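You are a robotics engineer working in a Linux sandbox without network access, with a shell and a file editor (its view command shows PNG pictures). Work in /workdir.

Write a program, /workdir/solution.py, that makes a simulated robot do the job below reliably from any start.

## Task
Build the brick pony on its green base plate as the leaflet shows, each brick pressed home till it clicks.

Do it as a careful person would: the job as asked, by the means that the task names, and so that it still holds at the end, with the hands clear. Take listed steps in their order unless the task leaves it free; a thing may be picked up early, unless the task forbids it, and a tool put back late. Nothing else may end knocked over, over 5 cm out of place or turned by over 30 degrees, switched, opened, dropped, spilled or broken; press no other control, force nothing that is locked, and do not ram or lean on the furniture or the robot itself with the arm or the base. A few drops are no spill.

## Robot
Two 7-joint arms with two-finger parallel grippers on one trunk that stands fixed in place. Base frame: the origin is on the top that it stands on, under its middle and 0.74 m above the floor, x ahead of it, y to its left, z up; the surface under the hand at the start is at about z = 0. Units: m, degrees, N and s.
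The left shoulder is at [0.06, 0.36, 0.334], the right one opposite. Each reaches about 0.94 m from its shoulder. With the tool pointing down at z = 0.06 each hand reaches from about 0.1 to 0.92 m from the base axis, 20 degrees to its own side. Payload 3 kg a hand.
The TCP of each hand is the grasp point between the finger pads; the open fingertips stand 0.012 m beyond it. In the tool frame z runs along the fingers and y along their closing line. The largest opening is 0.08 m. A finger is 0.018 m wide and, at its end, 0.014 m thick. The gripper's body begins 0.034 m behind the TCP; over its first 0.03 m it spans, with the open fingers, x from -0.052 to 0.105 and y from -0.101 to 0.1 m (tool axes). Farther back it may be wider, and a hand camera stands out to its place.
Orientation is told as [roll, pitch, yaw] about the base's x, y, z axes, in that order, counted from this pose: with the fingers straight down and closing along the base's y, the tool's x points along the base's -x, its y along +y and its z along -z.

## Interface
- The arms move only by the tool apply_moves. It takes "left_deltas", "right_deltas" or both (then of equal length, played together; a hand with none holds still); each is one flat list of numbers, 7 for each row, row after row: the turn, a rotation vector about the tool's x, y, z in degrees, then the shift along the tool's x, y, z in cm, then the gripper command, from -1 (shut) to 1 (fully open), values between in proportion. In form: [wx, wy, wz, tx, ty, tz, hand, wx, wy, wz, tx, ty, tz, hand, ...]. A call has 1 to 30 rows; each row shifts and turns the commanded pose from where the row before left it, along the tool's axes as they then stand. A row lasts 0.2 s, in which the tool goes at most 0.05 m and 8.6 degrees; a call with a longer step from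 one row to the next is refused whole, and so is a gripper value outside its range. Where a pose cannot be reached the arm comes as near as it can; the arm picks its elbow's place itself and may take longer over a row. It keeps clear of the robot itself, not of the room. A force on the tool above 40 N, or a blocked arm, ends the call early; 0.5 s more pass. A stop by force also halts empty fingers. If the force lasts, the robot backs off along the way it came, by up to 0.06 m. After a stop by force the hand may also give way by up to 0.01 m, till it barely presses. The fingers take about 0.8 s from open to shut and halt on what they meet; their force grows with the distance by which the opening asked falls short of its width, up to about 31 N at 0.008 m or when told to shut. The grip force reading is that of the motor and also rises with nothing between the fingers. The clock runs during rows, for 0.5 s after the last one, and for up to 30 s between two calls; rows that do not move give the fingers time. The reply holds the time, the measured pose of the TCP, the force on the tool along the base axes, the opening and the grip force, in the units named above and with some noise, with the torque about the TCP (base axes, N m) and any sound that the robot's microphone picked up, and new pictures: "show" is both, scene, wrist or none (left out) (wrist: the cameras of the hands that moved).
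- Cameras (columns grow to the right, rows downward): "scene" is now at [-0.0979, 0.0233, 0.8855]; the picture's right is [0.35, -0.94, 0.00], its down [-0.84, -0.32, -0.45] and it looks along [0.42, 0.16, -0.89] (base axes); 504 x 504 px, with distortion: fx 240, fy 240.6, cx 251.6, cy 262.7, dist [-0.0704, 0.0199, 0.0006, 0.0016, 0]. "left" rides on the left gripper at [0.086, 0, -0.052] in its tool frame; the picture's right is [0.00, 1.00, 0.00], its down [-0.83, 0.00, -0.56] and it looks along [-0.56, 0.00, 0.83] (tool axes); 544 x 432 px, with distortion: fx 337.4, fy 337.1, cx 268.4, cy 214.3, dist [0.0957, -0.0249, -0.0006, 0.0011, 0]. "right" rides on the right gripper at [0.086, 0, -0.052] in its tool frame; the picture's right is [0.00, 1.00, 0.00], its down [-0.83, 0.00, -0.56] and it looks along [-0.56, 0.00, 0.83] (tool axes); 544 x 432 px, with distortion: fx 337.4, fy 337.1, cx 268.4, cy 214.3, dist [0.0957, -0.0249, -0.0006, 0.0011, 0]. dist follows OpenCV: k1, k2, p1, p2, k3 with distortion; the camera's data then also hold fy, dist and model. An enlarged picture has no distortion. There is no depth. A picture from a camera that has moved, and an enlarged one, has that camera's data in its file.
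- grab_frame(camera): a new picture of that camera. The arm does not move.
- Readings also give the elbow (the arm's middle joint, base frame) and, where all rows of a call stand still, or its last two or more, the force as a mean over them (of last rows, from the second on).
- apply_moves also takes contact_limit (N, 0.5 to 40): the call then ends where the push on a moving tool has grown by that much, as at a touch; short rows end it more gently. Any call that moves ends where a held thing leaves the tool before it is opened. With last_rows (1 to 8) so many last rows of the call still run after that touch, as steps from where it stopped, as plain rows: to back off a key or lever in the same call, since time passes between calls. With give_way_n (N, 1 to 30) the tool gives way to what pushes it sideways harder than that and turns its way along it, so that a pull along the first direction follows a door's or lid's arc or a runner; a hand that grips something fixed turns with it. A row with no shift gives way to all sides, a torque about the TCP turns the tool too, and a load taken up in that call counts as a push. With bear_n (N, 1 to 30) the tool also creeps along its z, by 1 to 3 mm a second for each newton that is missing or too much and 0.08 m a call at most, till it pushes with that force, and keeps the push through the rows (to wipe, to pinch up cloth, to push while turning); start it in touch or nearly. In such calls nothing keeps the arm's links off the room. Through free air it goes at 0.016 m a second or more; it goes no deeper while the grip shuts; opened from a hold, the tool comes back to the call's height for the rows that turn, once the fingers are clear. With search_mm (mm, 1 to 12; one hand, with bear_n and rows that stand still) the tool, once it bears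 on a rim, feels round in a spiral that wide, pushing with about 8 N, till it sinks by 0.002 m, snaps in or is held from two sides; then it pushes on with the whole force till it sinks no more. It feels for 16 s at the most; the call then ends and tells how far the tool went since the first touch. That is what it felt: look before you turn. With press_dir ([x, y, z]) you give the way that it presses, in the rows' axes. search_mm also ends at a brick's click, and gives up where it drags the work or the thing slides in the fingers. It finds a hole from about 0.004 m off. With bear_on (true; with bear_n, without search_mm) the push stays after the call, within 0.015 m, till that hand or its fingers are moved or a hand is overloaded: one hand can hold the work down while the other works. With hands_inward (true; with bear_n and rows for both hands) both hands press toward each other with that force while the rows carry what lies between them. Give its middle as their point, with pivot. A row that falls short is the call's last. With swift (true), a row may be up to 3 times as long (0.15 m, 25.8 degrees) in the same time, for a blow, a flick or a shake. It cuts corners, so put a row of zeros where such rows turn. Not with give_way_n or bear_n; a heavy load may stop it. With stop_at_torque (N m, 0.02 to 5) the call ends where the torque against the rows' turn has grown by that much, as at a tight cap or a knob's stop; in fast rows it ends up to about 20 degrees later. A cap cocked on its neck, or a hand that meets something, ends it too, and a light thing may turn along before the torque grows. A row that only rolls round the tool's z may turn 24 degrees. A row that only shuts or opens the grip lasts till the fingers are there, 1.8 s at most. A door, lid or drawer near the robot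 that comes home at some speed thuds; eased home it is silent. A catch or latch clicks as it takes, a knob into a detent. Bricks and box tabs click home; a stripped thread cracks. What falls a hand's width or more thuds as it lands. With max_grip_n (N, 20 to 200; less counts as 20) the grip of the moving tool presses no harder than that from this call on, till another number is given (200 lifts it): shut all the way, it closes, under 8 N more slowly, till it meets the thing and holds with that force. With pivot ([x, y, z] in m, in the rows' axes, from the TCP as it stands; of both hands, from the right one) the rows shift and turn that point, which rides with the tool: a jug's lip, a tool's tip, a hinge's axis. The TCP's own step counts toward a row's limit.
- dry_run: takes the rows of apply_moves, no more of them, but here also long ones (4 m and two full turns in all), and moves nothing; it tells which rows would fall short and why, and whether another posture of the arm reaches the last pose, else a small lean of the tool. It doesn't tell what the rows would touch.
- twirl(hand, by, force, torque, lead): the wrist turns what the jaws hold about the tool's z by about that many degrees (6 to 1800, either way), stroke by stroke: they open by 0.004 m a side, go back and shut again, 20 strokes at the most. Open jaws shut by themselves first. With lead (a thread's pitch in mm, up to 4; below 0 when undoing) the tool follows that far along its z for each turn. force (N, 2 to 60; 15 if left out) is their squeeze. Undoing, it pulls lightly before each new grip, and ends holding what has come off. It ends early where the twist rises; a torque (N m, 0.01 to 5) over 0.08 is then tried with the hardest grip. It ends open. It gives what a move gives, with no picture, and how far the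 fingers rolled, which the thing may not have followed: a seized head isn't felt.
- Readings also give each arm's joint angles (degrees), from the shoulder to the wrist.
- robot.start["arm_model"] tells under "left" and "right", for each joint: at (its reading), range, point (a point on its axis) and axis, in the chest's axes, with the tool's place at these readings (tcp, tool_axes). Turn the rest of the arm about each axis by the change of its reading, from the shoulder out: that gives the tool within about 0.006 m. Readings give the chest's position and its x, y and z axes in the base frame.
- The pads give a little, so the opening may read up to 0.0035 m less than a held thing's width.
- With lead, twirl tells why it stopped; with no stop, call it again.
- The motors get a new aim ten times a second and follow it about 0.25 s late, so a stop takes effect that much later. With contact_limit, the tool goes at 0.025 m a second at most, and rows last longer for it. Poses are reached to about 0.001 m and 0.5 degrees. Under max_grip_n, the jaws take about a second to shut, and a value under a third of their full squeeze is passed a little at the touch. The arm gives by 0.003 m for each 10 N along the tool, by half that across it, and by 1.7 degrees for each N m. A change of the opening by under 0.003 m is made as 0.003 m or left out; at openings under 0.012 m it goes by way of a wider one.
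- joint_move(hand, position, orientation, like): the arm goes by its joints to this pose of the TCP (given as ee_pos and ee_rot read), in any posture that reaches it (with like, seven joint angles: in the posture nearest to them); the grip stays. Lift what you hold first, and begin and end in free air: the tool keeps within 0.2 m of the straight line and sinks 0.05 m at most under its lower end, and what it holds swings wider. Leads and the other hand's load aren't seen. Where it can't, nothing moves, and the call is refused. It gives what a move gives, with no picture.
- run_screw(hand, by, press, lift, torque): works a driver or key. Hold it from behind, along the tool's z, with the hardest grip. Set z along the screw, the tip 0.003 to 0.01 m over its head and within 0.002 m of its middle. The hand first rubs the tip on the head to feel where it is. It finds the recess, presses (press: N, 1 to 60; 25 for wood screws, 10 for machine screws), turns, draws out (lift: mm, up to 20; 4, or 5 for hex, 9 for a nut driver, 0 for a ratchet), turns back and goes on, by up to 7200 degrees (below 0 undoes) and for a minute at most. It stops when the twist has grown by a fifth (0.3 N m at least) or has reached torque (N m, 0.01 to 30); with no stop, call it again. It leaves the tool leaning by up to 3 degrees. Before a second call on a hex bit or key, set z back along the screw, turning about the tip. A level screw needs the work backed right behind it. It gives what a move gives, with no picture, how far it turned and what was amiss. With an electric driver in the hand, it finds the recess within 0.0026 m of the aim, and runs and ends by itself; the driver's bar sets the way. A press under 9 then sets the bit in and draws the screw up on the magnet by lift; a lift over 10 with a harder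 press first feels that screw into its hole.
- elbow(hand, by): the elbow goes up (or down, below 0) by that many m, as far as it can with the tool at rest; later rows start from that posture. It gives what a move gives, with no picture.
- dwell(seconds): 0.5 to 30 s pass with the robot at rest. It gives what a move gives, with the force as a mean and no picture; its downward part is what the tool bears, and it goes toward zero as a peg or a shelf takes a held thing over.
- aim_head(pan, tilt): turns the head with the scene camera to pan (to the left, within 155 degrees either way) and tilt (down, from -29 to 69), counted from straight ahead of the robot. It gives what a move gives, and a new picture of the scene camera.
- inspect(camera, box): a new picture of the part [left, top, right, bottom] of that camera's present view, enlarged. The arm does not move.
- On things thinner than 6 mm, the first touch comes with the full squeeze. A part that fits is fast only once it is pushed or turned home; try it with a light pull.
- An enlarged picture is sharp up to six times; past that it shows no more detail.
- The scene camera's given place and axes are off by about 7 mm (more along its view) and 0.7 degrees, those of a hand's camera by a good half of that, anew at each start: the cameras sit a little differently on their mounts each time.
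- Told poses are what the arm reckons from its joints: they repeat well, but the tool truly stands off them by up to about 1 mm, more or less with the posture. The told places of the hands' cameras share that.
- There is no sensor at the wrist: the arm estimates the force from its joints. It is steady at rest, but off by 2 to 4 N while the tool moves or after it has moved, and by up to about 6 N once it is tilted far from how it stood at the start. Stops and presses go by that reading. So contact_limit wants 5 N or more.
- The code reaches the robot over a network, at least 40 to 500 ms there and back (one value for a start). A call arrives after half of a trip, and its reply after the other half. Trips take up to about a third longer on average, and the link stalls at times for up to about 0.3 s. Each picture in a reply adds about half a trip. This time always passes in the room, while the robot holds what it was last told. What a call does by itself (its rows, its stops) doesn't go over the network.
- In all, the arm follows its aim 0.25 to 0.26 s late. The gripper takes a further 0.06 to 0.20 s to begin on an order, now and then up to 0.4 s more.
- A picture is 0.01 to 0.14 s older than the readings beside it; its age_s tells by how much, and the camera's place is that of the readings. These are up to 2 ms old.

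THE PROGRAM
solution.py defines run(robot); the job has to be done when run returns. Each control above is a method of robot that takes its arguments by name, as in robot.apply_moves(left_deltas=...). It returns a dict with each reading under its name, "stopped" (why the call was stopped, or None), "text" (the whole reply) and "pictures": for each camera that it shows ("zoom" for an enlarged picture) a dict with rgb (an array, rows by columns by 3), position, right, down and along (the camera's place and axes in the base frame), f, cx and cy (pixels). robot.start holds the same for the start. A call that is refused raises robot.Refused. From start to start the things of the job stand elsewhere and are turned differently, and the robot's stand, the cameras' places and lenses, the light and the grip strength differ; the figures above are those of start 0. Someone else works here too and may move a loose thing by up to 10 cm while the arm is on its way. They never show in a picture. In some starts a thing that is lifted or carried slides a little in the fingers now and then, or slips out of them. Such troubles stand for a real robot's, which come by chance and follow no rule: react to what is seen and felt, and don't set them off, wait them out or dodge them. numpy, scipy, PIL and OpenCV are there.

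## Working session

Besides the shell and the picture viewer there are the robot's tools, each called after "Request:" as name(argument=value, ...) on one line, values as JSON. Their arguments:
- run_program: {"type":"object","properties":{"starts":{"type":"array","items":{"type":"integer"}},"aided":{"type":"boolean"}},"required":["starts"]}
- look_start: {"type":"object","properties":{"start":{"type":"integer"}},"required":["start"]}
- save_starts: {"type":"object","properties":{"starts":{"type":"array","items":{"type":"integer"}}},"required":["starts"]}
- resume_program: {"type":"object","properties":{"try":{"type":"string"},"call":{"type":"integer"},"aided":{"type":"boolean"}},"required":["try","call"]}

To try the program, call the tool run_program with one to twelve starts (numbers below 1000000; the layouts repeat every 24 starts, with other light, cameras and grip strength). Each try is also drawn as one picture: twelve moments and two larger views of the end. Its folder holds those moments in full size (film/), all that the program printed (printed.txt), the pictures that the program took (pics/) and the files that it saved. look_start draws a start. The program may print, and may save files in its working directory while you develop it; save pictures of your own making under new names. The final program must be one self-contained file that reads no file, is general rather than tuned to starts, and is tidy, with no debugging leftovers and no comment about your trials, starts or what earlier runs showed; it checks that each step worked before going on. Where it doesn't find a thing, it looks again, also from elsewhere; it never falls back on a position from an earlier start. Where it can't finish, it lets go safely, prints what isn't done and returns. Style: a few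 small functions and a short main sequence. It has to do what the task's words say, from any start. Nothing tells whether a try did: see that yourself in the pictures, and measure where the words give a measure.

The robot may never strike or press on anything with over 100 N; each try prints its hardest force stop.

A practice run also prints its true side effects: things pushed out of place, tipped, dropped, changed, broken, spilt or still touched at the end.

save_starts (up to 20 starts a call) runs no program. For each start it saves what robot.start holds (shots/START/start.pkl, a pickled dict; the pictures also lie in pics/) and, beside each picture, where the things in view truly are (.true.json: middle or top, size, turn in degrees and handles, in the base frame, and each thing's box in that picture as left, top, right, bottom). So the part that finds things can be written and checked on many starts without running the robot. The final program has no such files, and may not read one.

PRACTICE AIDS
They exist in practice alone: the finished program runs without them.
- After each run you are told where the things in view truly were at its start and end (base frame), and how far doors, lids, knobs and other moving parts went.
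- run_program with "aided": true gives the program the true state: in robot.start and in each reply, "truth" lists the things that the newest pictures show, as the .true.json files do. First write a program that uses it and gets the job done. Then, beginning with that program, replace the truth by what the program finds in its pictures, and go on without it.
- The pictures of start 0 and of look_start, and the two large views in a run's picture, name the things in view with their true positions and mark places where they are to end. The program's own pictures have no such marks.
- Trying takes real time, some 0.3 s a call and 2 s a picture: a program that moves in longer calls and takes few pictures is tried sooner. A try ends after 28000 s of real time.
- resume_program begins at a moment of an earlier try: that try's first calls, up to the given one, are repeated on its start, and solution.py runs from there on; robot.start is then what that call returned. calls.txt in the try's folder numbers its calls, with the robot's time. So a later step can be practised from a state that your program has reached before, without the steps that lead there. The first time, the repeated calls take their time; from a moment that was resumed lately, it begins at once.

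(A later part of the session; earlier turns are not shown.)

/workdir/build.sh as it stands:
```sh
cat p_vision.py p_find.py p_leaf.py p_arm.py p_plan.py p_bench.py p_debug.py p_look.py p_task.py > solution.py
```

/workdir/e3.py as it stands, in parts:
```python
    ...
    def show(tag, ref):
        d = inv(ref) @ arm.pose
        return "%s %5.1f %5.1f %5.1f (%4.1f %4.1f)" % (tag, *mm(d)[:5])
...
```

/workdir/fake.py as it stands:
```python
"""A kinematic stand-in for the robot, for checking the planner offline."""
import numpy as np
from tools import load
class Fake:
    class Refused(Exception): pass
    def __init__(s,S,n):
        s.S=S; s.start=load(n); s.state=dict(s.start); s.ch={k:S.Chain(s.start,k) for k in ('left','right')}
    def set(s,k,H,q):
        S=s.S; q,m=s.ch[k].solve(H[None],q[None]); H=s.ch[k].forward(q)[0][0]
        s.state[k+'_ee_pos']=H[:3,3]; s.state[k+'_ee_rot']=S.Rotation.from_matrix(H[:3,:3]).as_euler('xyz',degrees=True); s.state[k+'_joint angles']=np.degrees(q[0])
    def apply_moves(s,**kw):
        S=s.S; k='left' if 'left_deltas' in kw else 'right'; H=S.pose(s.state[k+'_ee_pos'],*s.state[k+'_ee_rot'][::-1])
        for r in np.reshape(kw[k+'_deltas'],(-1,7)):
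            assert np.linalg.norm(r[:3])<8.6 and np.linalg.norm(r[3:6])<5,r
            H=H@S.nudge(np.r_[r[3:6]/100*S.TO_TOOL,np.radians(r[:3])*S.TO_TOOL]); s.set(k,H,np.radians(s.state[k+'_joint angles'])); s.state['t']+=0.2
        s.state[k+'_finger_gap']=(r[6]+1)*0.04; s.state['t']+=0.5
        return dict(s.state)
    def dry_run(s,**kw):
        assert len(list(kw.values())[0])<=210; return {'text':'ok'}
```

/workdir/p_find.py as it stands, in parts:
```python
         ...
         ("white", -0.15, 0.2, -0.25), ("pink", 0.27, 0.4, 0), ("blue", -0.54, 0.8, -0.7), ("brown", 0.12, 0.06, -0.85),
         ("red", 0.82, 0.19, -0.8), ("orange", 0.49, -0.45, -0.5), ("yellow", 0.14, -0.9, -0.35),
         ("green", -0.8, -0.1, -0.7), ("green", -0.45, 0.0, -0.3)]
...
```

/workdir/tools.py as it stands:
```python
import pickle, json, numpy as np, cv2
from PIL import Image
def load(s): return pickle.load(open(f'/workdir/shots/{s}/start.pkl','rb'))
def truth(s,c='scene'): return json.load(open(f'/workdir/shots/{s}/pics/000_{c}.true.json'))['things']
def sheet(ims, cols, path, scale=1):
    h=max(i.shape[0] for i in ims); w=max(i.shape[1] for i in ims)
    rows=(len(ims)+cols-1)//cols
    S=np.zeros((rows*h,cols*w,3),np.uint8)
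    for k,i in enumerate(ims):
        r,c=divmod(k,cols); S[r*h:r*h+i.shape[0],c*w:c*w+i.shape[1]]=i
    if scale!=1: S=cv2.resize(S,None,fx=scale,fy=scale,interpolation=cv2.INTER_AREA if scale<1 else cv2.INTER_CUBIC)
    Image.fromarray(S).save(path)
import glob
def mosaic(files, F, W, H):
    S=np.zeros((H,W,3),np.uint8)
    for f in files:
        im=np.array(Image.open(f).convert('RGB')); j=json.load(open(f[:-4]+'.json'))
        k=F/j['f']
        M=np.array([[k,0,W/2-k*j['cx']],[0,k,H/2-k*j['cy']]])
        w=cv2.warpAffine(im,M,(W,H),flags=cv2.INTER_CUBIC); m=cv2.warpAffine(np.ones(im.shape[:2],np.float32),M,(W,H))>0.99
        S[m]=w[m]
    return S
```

View /workdir/v/show.png

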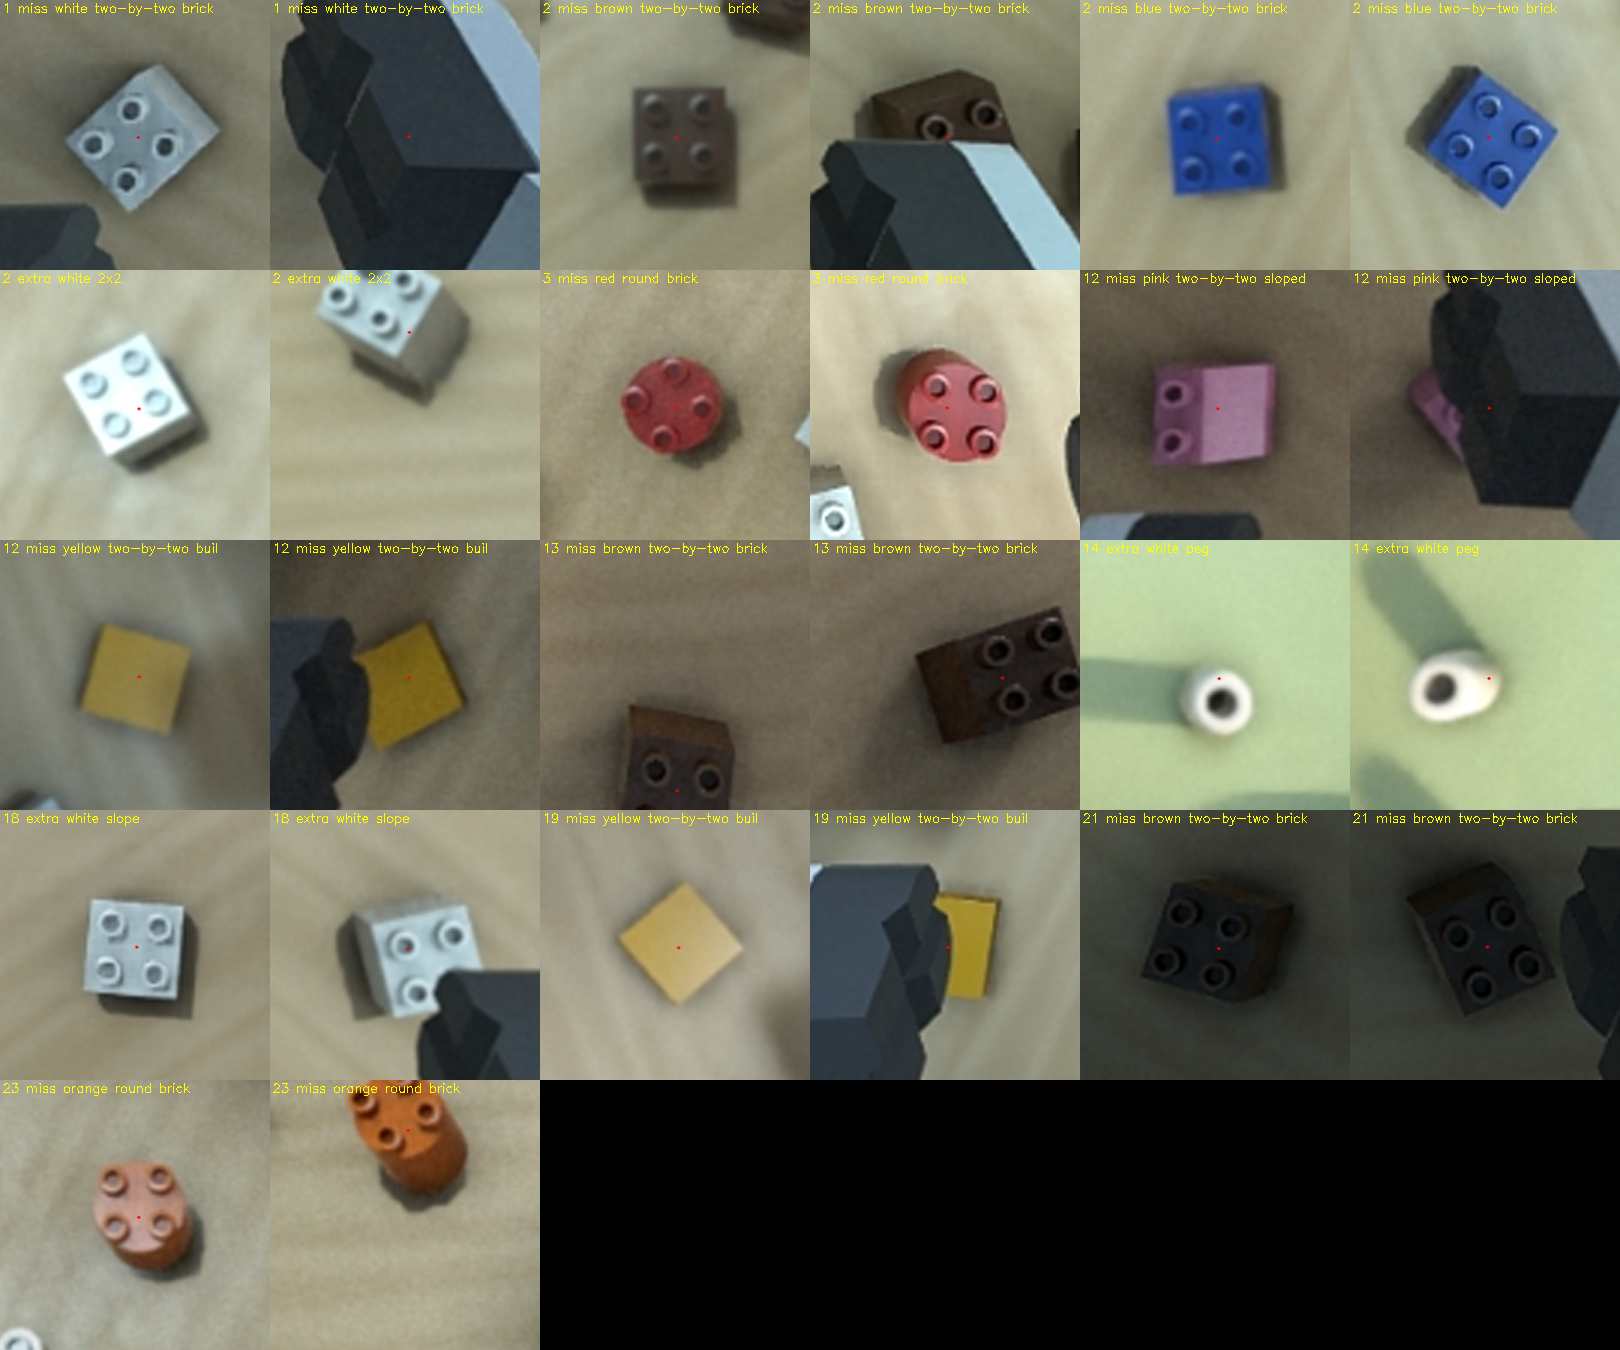

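```bash
cd /workdir && sed -i 's/("yellow", 0.14, -0.9, -0.35),/("yellow", 0.14, -0.9, -0.35),\n         ("yellow", 0.08, -0.48, -0.1),/' p_find.py && sh build.sh && python -c "import solution"
```

```text
(no output)
```

Request:
run_program(starts=[22,19,0,12,3,17])

```text
start 22: the program ran to its end; ended at 798 s after 517 calls; force stops 0; side effects: pony is still touched; picture: runs/020_start22/film.png
truly, at the start (base frame, m): green base plate middle [0.403, 0.004, 0.005], turned 43.0 degrees; orange round brick middle [0.198, -0.002, 0.012], turned 92.0 degrees; red round brick middle [0.574, 0.247, 0.012], turned -17.0 degrees; brown two-by-two brick middle [0.405, 0.472, 0.012], turned -92.0 degrees; brown two-by-two brick middle [0.526, 0.387, 0.012], turned -57.0 degrees; white two-by-two brick middle [0.405, -0.207, 0.012], turned -97.0 degrees; white two-by-two brick middle [0.448, -0.125, 0.012], turned 41.0 degrees; white two-by-six brick middle [0.265, -0.036, 0.012], turned 71.0 degrees; white two-by-three brick middle [0.461, 0.159, 0.012], turned -92.0 degrees; blue two-by-two brick middle [0.281, -0.213, 0.012], turned 66.0 degrees; white two-by-two brick middle [0.324, 0.165, 0.012], turned -140.0 degrees; pink two-by-two sloped brick middle [0.167, -0.077, 0.012], turned -95.0 degrees; yellow two-by-two building tile middle [0.211, 0.171, 0.003], turned -93.0 degrees; white two-by-two brick middle [0.197, 0.354, 0.012], turned 154.0 degrees; white two-by-three brick middle [0.474, 0.253, 0.012], turned -54.0 degrees; pink two-by-two sloped brick middle [0.134, 0.174, 0.012], turned -70.0 degrees
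truly, at the end (base frame, m): green base plate middle [0.404, -0.003, 0.005], turned 41.0 degrees; orange round brick middle [0.473, 0.015, 0.018], turned 131.0 degrees; red round brick middle [0.335, -0.02, 0.018], turned -139.0 degrees; brown two-by-two brick middle [0.428, 0.018, 0.018], turned -139.0 degrees; brown two-by-two brick middle [0.38, -0.024, 0.018], turned -139.0 degrees; white two-by-two brick middle [0.428, 0.018, 0.076], turned -49.0 degrees; white two-by-two brick middle [0.38, -0.024, 0.037], turned 41.0 degrees; white two-by-six brick middle [0.404, -0.003, 0.057], turned 41.0 degrees; white two-by-three brick middle [0.434, 0.023, 0.114], turned -139.0 degrees; blue two-by-two brick middle [0.404, -0.003, 0.076], turned 41.0 degrees; white two-by-two brick middle [0.428, 0.018, 0.037], turned -139.0 degrees; pink two-by-two sloped brick middle [0.356, -0.045, 0.095], turned -140.0 degrees; yellow two-by-two building tile middle [0.404, -0.003, 0.086], turned -139.0 degrees; white two-by-two brick middle [0.428, 0.018, 0.095], turned 131.0 degrees; white two-by-three brick middle [0.374, -0.029, 0.076], turned -139.0 degrees; pink two-by-two sloped brick middle [0.134, 0.174, 0.109], turned -70.0 degrees
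6] short [ 0.  0. 40. -0.  0.  0.] [-0.7 -0.9  2.1]
[97 787] short [ 0.   0.  40.1 -0.   0.   0. ] [-0.7 -0.9  2.1]
[97 788] short [ 0.   0.  40.1 -0.   0.   0. ] [-0.7 -0.9  2.1]
[97 788] TROUBLE the right hand did not get to its place: None
[97 790] short [-0.  -0.  39.9 -0.   0.   0. ] [-0.7 -0.8  2.1]
[97 791] short [ 0. -0. 40. -0.  0.  0.] [-0.7 -0.8  2. ]
[97 792] short [-0.  -0.  39.9 -0.   0.   0. ] [-0.7 -0.8  2. ]
[97 792] TROUBLE the right hand did not get to its place: None
[97 794] short [-0.  -0.  39.9 -0.   0.   0. ] [-0.7 -0.8  2. ]
[97 794] short [ 0. -0. 40. -0.  0.  0.] [-0.7 -0.8  2.1]
[97 795] short [ 0. -0. 40. -0.  0.  0.] [-0.8 -0.8  2.1]
[97 795] TROUBLE the right hand did not get to its place: None
Not done: the right hand did not get to its place: None
[97 795] fly right [ 150. -700.  380.    0.    0.  -75.] h 3 slack -0.005 ends 0.013
[97 795] dry right hand would fall short: row 1, 2, 3, 4, 5 (row 1: the arm would meet the other arm; short by 0.02 m and 0.0 degrees; another posture of the arm reaches the last pose)
[97 796] short [  0.41   0.99 235.1    0.06   0.05   0.09] [-0.7 -0.8  2.1]
[97 797] short [  0.41   0.99 235.1    0.06   0.05   0.09] [-0.6 -0.8  2.1]
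[97 798] short [  0.41   0.99 235.     0.06   0.05   0.09] [-0.7 -0.8  2.1]
done 15 0 ................................................................................................................................................................................................................................................................................................................................................................................................................................................................................................................................................................................................................................................................................................................................................................................................................................................................................................................................................................................................................................................................................................................................................................................................................................................

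start 19: the program ran to its end; ended at 477 s after 225 calls; force stops 0; side effects: none; picture: runs/020_start19/film.png
truly, at the start (base frame, m): green base plate middle [0.299, -0.103, 0.005], turned -90.0 degrees; orange round brick middle [0.457, 0.101, 0.012], turned 178.0 degrees; red round brick middle [0.459, -0.121, 0.012], turned -166.0 degrees; brown two-by-two brick middle [0.471, 0.259, 0.012], turned -98.0 degrees; brown two-by-two brick middle [0.353, 0.146, 0.012], turned -10.0 degrees; white two-by-two brick middle [0.265, -0.503, 0.012], turned -139.0 degrees; white two-by-two brick middle [0.444, -0.264, 0.012], turned -159.0 degrees; white two-by-six brick middle [0.265, -0.241, 0.012], turned -140.0 degrees; white two-by-three brick middle [0.279, 0.25, 0.012], turned 142.0 degrees; blue two-by-two brick middle [0.213, -0.109, 0.012], turned 141.0 degrees; white two-by-two brick middle [0.391, -0.182, 0.012], turned -143.0 degrees; pink two-by-two sloped brick middle [0.08, 0.099, 0.012], turned 170.0 degrees; yellow two-by-two building tile middle [0.121, -0.071, 0.003], turned -163.0 degrees; white two-by-two brick middle [0.176, 0.156, 0.012], turned -49.0 degrees; white two-by-three brick middle [0.408, 0.016, 0.012], turned 179.0 degrees; pink two-by-two sloped brick middle [0.309, 0.052, 0.012], turned 13.0 degrees
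truly, at the end (base frame, m): 
 '2x2'): 1} True
[44 353] === step 3 brown 2x2
[45 353] pick brown 2x2 left [423.91  97.1   18.    -0.     0.   -59.04] hold [  0.   0.  18.   0.   0. 180.]
[46 366] piece [-2.28  1.35  0.   -0.    0.    0.13] 0.40
[46 366] TROUBLE the brown piece is not where it was
[48 376] plate seen [ 297.1  -102.7    -0.71    0.19    0.06   89.38] 0.8850531929203469 0.7055999503554327
[48 376] missing {('brown', '2x2'): 1} True
[49 383] missing {('brown', '2x2'): 1} True
[50 390] missing {('brown', '2x2'): 1} True
[51 398] === step 3 brown 2x2
[52 398] pick brown 2x2 left [423.75  97.25  18.     0.    -0.   120.76] hold [ 0.  0. 18.  0.  0.  0.]
[53 414] piece [ 2.29  1.14  0.   -0.    0.    0.29] 0.48
[53 414] TROUBLE the brown piece is not where it was
[55 431] plate seen [ 297.11 -102.39   -0.71    0.24   -0.02   89.48] 0.8797746863315764 0.7007499404741953
[55 431] missing {('brown', '2x2'): 1} True
[56 438] missing {('brown', '2x2'): 1} True
[57 445] missing {('brown', '2x2'): 1} True
[58 452] === step 3 brown 2x2
[59 452] pick brown 2x2 left [423.83  97.07  18.     0.    -0.    31.22] hold [  0.   0.  18.   0.   0. 180.]
[60 466] piece [-1.05 -0.27  0.   -0.   -0.   -0.66] 0.45
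[60 466] TROUBLE the brown piece is not where it was
Not done: the brown piece is not where it was
done 3 0 ................................................................................................................................................................................................................................................................................................................................................................................................................................................................................................................................................................................................................................................................................................................................................................................................................................................................................................................................................................................................................................................................................................................................................................................................................................................

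start 0: the program ran to its end; ended at 1418 s after 796 calls; force stops 0; side effects: none; picture: runs/020_start0/film.png
truly, at the start (base frame, m): green base plate middle [0.072, 0.21, 0.005], turned 1.0 degrees; orange round brick middle [0.4, 0.135, 0.012], turned -102.0 degrees; red round brick middle [0.465, 0.188, 0.012], turned -171.0 degrees; brown two-by-two brick middle [0.288, 0.391, 0.012], turned -32.0 degrees; brown two-by-two brick middle [0.278, 0.461, 0.012], turned -43.0 degrees; white two-by-two brick middle [0.16, -0.012, 0.012], turned 124.0 degrees; white two-by-two brick middle [0.198, -0.201, 0.012], turned 48.0 degrees; white two-by-six brick middle [0.184, 0.078, 0.012], turned 80.0 degrees; white two-by-three brick middle [0.302, 0.279, 0.012], turned 128.0 degrees; blue two-by-two brick middle [0.26, 0.081, 0.012], turned -58.0 degrees; white two-by-two brick middle [0.464, 0.346, 0.012], turned -8.0 degrees; pink two-by-two sloped brick middle [0.3, 0.64, 0.012], turned 67.0 degrees; yellow two-by-two building tile middle [0.37, 0.027, 0.003], turned -171.0 degrees; white two-by-two brick middle [0.374, 0.229, 0.012], turned 58.0 degrees; pink two-by-two sloped brick middle [0.424, 0.422, 0.012], turned -2.0 degrees; white one-by-two brick middle [0.373, 0.602, 0.012], turned -2.0 degrees
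truly, at the end (base frame, m): green base plate middle [0.274, 0.031, 0.005], turned 0.0 degrees; orange round brick middle [0.338, -0.001, 0.018], turned -90.0 degrees; red round brick middle [0.21, 0.063, 0.018], turned -180.0 degrees; white two-by-three brick middle [0.234, 0.03, 0.076], turned -180.0 degrees; blue two-by-two brick middle [0.274, 0.03, 0.076], turned -180.0 degrees; pink two-by-two sloped brick middle [0.29, 0.03, 0.133], turned 180.0 degrees; yellow two-by-two building tile middle [0.274, 0.03, 0.087], turned -180.0 degrees; pink two-by-two sloped brick middle [0.21, 0.03, 0.095], turned -180.0 degrees; white two-by-two sloped brick middle [0.338, 0.03, 0.134], turned 0.0 degrees; pink two-by-two building plate middle [0.306, 0.03, 0.146], turned 0.0 degrees; white round brick middle [0.314, 0.038, 0.159], turned -4.0 degrees; white round brick middle [0.314, 0.022, 0.159], turned 159.0 degrees
     0.     0.   -30.73] hold [  0.   0.  18.   0.   0. -90.]
[151 1338] short [ 1.13  0.25 -2.9  -0.2  -0.2  -0.33] [-0.2  0.   0.2]
[152 1339] piece [ 0.09 -0.08 -0.   -0.   -0.    0.53] 0.75
[152 1339] colours {'white': 0.24}
[152 1343] grip 0.0149 [-0.17 -0.55  0.5   0.3   0.    0.1 ] [-1.34 -0.48  1.51]
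[153 1352] swung? [ 0.9  -0.14 -0.25  0.01  1.19  0.03] 0.57 0.54
[153 1352] held [ 0.74 -0.18 -0.13 -0.    0.11 -0.  ] 0.54
[153 1352] plate [ 0.31 -0.35  0.73  0.4   0.14 -0.02] 0.71 near [ 0.03 -0.19 -0.08] 0.70
[154 1355] plate [-0.1   0.01  0.33  0.44  0.12 -0.03] 0.74 near [ 0.06 -0.34 -0.01] 0.68
[154 1357]   miss 1 [ 0.16 -0.37 -0.14] -0.00 [-0.19 -0.01] [0.2 0.  0.9]
[154 1358]   push [-0.07 -0.9   3.04 -0.19 -0.01  0.12] [-0.2  0.2  1.6]
[154 1359]   push [-0.07 -0.9   2.74 -0.19 -0.01  0.12] [-1.3  1.   4.1]
[154 1360]   push [ 0.03 -0.91  1.75 -0.19 -0.01  0.12] [-0.7  0.   4.4]
[154 1361]   push [ 0.14 -1.02  0.55 -0.19 -0.01  0.12] [0.2 0.4 3.5]
[154 1362] told ['heard: click']
[154 1362]   push [ 0.24 -1.23 -0.35 -0.19 -0.01  0.12] [0.6 1.3 6.1]
[155 1363] seen 0 [0.  0.9 6. ]
[156 1370] plate seen [273.99  31.08   0.65   0.36   0.09  -0.05] 0.6826328094292886 0.4102883807340271
[157 1401] short [ 0.24  1.02 -3.75 -0.04  0.5   0.16] [1.07 0.65 2.05]
done 20 0 ................................................................................................................................................................................................................................................................................................................................................................................................................................................................................................................................................................................................................................................................................................................................................................................................................................................................................................................................................................................................................................................................................................................................................................................................................................................

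start 12: the program ran to its end; ended at 2563 s after 1168 calls; force stops 0; side effects: pony is still touched; picture: runs/020_start12/film.png
truly, at the start (base frame, m): green base plate middle [0.214, 0.325, 0.005], turned -100.0 degrees; orange round brick middle [0.168, 0.11, 0.012], turned -65.0 degrees; red round brick middle [0.366, 0.166, 0.012], turned -22.0 degrees; brown two-by-two brick middle [0.312, 0.346, 0.012], turned 21.0 degrees; brown two-by-two brick middle [0.329, 0.405, 0.012], turned 95.0 degrees; white two-by-two brick middle [0.332, -0.17, 0.012], turned 56.0 degrees; white two-by-two brick middle [0.171, -0.018, 0.012], turned 10.0 degrees; white two-by-six brick middle [0.095, -0.184, 0.012], turned 84.0 degrees; white two-by-three brick middle [0.43, 0.338, 0.012], turned -62.0 degrees; blue two-by-two brick middle [0.276, 0.202, 0.012], turned -72.0 degrees; pink two-by-two sloped brick middle [0.479, 0.44, 0.012], turned 122.0 degrees; yellow two-by-two building tile middle [0.112, -0.06, 0.003], turned -40.0 degrees; white two-by-two brick middle [0.349, 0.483, 0.012], turned -45.0 degrees; white two-by-three brick middle [0.356, 0.583, 0.012], turned -142.0 degrees; pink two-by-two sloped brick middle [0.286, 0.566, 0.012], turned 166.0 degrees; white one-by-two brick middle [0.269, 0.615, 0.012], turned -177.0 degrees
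truly, at the end (base frame, m): green base plate middle [0.357, 0.202, 0.005], turned -110.0 degrees; orange round brick middle [0.409, 0.251, 0.018], turned -110.0 degrees; red round brick middle [0.305, 0.153, 0.018], turned -110.0 degrees; brown two-by-two brick middle [0.346, 0.172, 0.019], turned 160.0 degrees; brown two-by-two brick middle [0.367, 0.232, 0.019], turned 70.0 degrees; white two-by-two brick middle [0.367, 0.233, 0.038], turned 70.0 degrees; white two-by-two brick middle [0.345, 0.172, 0.038], turned 70.0 degrees; white two-by-six brick middle [0.355, 0.203, 0.057], turned 70.0 degrees; white two-by-three brick middle [0.341, 0.165, 0.076], turned -110.0 degrees; blue two-by-two brick middle [0.354, 0.203, 0.076], turned -110.0 degrees; white two-by-two brick middle [0.363, 0.234, 0.096], turned -20.0 degrees; pink two-by-two sloped brick middle [0.332, 0.143, 0.096], turned -110.0 degrees; yellow two-by-two building tile middle [0.354, 0.203, 0.087], turned -20.0 degrees; white two-by-two brick middle [0.365, 0.233, 0.077], turned -110.0 degrees; white two-by-three brick middle [0.364, 0.242, 0.115], turned 70.0 degrees; pink two-by-two sloped brick middle [0.354, 0.221, 0.135], turned -110.0 degrees
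alse
[256 2428] missing {} False
[257 2433] missing {} False
[258 2439] missing {} False
[259 2451] missing {} False
[260 2457] missing {} False
[261 2463] plate seen [356.28 200.71  -0.94  -2.15   0.38  70.16] 0.6212578587697416 0.371635704062385
[263 2478] plate seen [351.01 206.26   0.99  -0.08  -0.38  76.61] 0.3135370944787995 0.2916889046387281
[263 2505] short [-0.55 -0.97  3.17 -0.04 -0.3   0.14] [0.6  0.1  1.95]
[264 2506] plate seen [358.01 202.08   1.08  -0.61   0.16  69.95] 0.3657580481790123 0.34294972977131594
[265 2517] plate seen [357.12 202.74   0.57   0.22  -0.23  70.05] 0.5067793886273977 0.4760766362255047
[265 2517] === step 19 white peg
[266 2517] pick white peg right [340.     0.    18.     0.     0.   142.36] hold [ 0.  0. 18.  0.  0. 90.]
[267 2534] piece [-0.54 -0.4  -0.    0.   -0.   -0.46] 0.68
[267 2534] colours {'white': 0.17}
[267 2539] grip 0.015 [-0.07  0.88 -0.1   0.    0.4   0.4 ] [0.45 0.23 2.4 ]
[268 2547] swung? [ 1.33  0.05 -0.4   0.11  0.64 -0.03] 0.60 0.57
[268 2547] held [ 1.23  0.05 -0.31  0.    0.08  0.  ] 0.57
[268 2547] plate [-0.4   0.72 -0.02 -0.22  0.03  0.05] 0.44
[268 2547] TROUBLE the pony is not where it was
Not done: the pony is not where it was
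[268 2561] short [-1.28 -2.36 -2.68 -0.2   0.4  -0.1 ] [1.34 0.62 1.54]
done 19 3 ................................................................................................................................................................................................................................................................................................................................................................................................................................................................................................................................................................................................................................................................................................................................................................................................................................................................................................................................................................................................................................................................................................................................................................................................................................................

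start 3: the program ran to its end; ended at 849 s after 520 calls; force stops 0; side effects: none; picture: runs/020_start3/film.png
truly, at the start (base frame, m): green base plate middle [0.408, -0.104, 0.005], turned -5.0 degrees; orange round brick middle [0.391, 0.379, 0.012], turned 69.0 degrees; red round brick middle [0.136, 0.048, 0.012], turned 61.0 degrees; brown two-by-two brick middle [0.347, 0.488, 0.012], turned -114.0 degrees; brown two-by-two brick middle [0.372, 0.059, 0.012], turned 12.0 degrees; white two-by-two brick middle [0.014, -0.151, 0.012], turned -3.0 degrees; white two-by-two brick middle [0.128, -0.147, 0.012], turned 71.0 degrees; white two-by-six brick middle [0.228, 0.061, 0.012], turned 169.0 degrees; white two-by-three brick middle [0.105, 0.187, 0.012], turned -11.0 degrees; blue two-by-two brick middle [0.275, -0.021, 0.012], turned 101.0 degrees; white two-by-two brick middle [0.464, 0.206, 0.012], turned 132.0 degrees; yellow two-by-two building tile middle [0.267, -0.075, 0.003], turned 64.0 degrees; white two-by-two brick middle [0.219, 0.338, 0.012], turned 13.0 degrees; white two-by-three brick middle [0.323, 0.433, 0.012], turned 0.0 degrees; pink two-by-two sloped brick middle [0.475, 0.36, 0.012], turned -17.0 degrees; white one-by-two brick middle [0.379, 0.233, 0.012], turned 78.0 degrees
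truly, at the end (base frame, m): green base plate middle [0.412, -0.105, 0.005], turned -6.0 degrees; orange round brick middle [0.351, -0.066, 0.018], turned -6.0 degrees; red round brick middle [0.472, -0.143, 0.018], turned 84.0 degrees; brown two-by-two brick middle [0.38, -0.102, 0.018], turned 174.0 degrees; brown two-by-two brick middle [0.443, -0.108, 0.018], turned -6.0 degrees; white two-by-two brick middle [0.014, -0.151, 0.012], turned -3.0 degrees; white two-by-two brick middle [0.443, -0.108, 0.037], turned 84.0 degrees; white two-by-six brick middle [0.412, -0.105, 0.057], turned 174.0 degrees; white two-by-three brick middle [0.105, 0.187, 0.012], turned -11.0 degrees; blue two-by-two brick middle [0.412, -0.105, 0.076], turned 174.0 degrees; white two-by-two brick middle [0.38, -0.102, 0.037], turned -96.0 degrees; pink two-by-two sloped brick middle [0.16, 0.439, 0.012], turned -78.0 degrees; yellow two-by-two building tile middle [0.412, -0.105, 0.087], turned 84.0 degrees; white two-by-two brick middle [0.38, -0.102, 0.076], turned 84.0 degrees; white two-by-three brick middle [0.451, -0.109, 0.076], turned -6.0 degrees; pink two-by-two sloped brick middle [0.475, -0.112, 0.095], turned -6.0 degrees
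798] === step 12 white 2x2
[104 798] pick white 2x2 left [  13.34 -152.69   18.      0.     28.   -167.97] hold [   0.    0.   18.    0.   28. -165.]
[104 798] fly left [  -9.61 -157.58   62.15    0.     28.   -167.97] h 2 slack -0.062 ends 0.015
[104 798] dry left hand would fall short: row 13, 14, 15, 16, 17, 18, 19, 20, 21, 22, 23, 24, 25 (row 13: the arm would meet the other arm; short by 0.025 m and 11.0 degrees; no clear posture reaches the last pose from here; it does with the tool turned by [-13.0,
[104 806] TROUBLE it found no way there; nothing moved
[107 830] plate seen [ 411.37 -106.     -0.12    0.28   -0.33  174.02] 0.7680219474493204 0.7131377199662225
[107 830] === step 12 white 2x2
[108 830] pick white 2x2 left [  13.34 -152.69   18.     -0.     15.    -32.97] hold [  0.   0.  18.   0.  15. -30.]
[108 830] fly left [  24.2  -159.73   66.3    -0.     15.    -32.97] h 1 slack -0.009 ends 0.005
[108 830] dry left hand would fall short: row 10, 11, 12, 13, 14, 15, 16 (row 10: the arm would meet the robot's body; short by 0.034 m and 4.0 degrees; no clear posture reaches the last pose from here; it does with the tool turned by [-12.0, 8.0, 4.0] degrees abo
[108 838] TROUBLE it found no way there; nothing moved
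Not done: it found no way there; nothing moved
done 12 0 ................................................................................................................................................................................................................................................................................................................................................................................................................................................................................................................................................................................................................................................................................................................................................................................................................................................................................................................................................................................................................................................................................................................................................................................................................................................

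start 17: the program ran to its end; ended at 1467 s after 802 calls; force stops 1, the hardest at 40 N; side effects: pony is still touched; picture: runs/020_start17/film.png
truly, at the start (base frame, m): green base plate middle [0.285, -0.188, 0.005], turned 83.0 degrees; orange round brick middle [0.29, 0.198, 0.012], turned 151.0 degrees; red round brick middle [0.33, 0.004, 0.012], turned -155.0 degrees; brown two-by-two brick middle [0.223, 0.07, 0.012], turned 36.0 degrees; brown two-by-two brick middle [0.367, 0.17, 0.012], turned -104.0 degrees; white two-by-two brick middle [0.364, -0.416, 0.012], turned 4.0 degrees; white two-by-two brick middle [0.168, -0.297, 0.012], turned -15.0 degrees; white two-by-three brick middle [0.303, 0.066, 0.012], turned -99.0 degrees; white two-by-two brick middle [0.161, -0.066, 0.012], turned -103.0 degrees; pink two-by-two sloped brick middle [0.436, 0.298, 0.012], turned 32.0 degrees; yellow two-by-two building tile middle [0.465, -0.112, 0.003], turned 129.0 degrees; white two-by-two brick middle [0.318, 0.387, 0.012], turned 164.0 degrees; white two-by-three brick middle [0.419, -0.031, 0.012], turned -96.0 degrees; pink two-by-two sloped brick middle [0.153, 0.118, 0.012], turned -163.0 degrees; white one-by-two brick middle [0.14, -0.195, 0.012], turned 119.0 degrees; white two-by-two sloped brick middle [0.334, -0.355, 0.012], turned 158.0 degrees
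truly, at the end (base frame, m): green base plate middle [0.456, 0.172, 0.005], turned 161.0 degrees; orange round brick middle [0.406, 0.223, 0.018], turned 161.0 degrees; red round brick middle [0.506, 0.121, 0.018], turned -109.0 degrees; brown two-by-two brick middle [0.426, 0.183, 0.019], turned 71.0 degrees; brown two-by-two brick middle [0.486, 0.162, 0.019], turned -109.0 degrees; white two-by-two brick middle [0.426, 0.187, 0.096], turned -19.0 degrees; white two-by-two brick middle [0.426, 0.184, 0.038], turned 71.0 degrees; white two-by-six brick middle [0.457, 0.174, 0.057], turned -19.0 degrees; white two-by-three brick middle [0.418, 0.19, 0.115], turned -19.0 degrees; blue two-by-two brick middle [0.457, 0.175, 0.076], turned 71.0 degrees; white two-by-two brick middle [0.487, 0.163, 0.038], turned -19.0 degrees; pink two-by-two sloped brick middle [0.518, 0.154, 0.096], turned -19.0 degrees; yellow two-by-two building tile middle [0.457, 0.175, 0.087], turned -109.0 degrees; white two-by-two brick middle [0.426, 0.185, 0.077], turned -109.0 degrees; white two-by-three brick middle [0.495, 0.162, 0.077], turned -19.0 degrees; pink two-by-two sloped brick middle [0.15, 0.704, 0.375], turned 75.0 degrees
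ing {('pink', 'slope'): 1} False
[145 1366] missing {('pink', 'slope'): 1} False
[146 1372] plate seen [402.4  188.79  -0.16  -0.02  -0.15 -76.19] 0.05342822349866753 0.05342101411588246
[146 1372] missing {('pink', 'slope'): 1} False
[147 1381] missing {('pink', 'slope'): 1} False
[148 1386] missing {('pink', 'slope'): 1} False
[149 1392] plate seen [364.13 478.99  -1.02   0.05   0.19 -26.63] 0.03133316372785059 0.03455638252539675
[149 1392] missing {('pink', 'slope'): 1} False
[150 1400] plate seen [453.97 172.64   1.65  -2.92   0.31 -19.11] 0.563148357831658 0.5958562627838375
[150 1400] set down [340.     0.     0.     0.     0.   -51.82]
[152 1428] plate seen [454.84 170.84  -0.32  -0.57   0.48 -19.21] 0.4936500517411973 0.4640995825168599
[152 1428] === step 15 pink slope
[153 1428] pick pink slope left [336.29   4.72  18.     0.     0.   -51.82] hold [-6.  0. 18.  0.  0.  0.]
[154 1443] piece [-0.43 -0.45 -0.    0.    0.   -0.47] 0.83
[154 1443] colours {'white': 0.0, 'pink': 0.98}
[154 1447] grip 0.0308 [-0.11 -0.32 -0.2  -0.2  -0.2  -0.31] [0.25 1.37 3.71]
[155 1455] held [ 0.65  0.02 -0.11  0.05  0.1   0.06] 0.79
[155 1455] plate [ 1.9   1.8  -0.03 -0.18 -0.38  0.02] 0.47
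[155 1455] TROUBLE the pony is not where it was
Not done: the pony is not where it was
done 15 4 ................................................................................................................................................................................................................................................................................................................................................................................................................................................................................................................................................................................................................................................................................................................................................................................................................................................................................................................................................................................................................................................................................................................................................................................................................................................
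```

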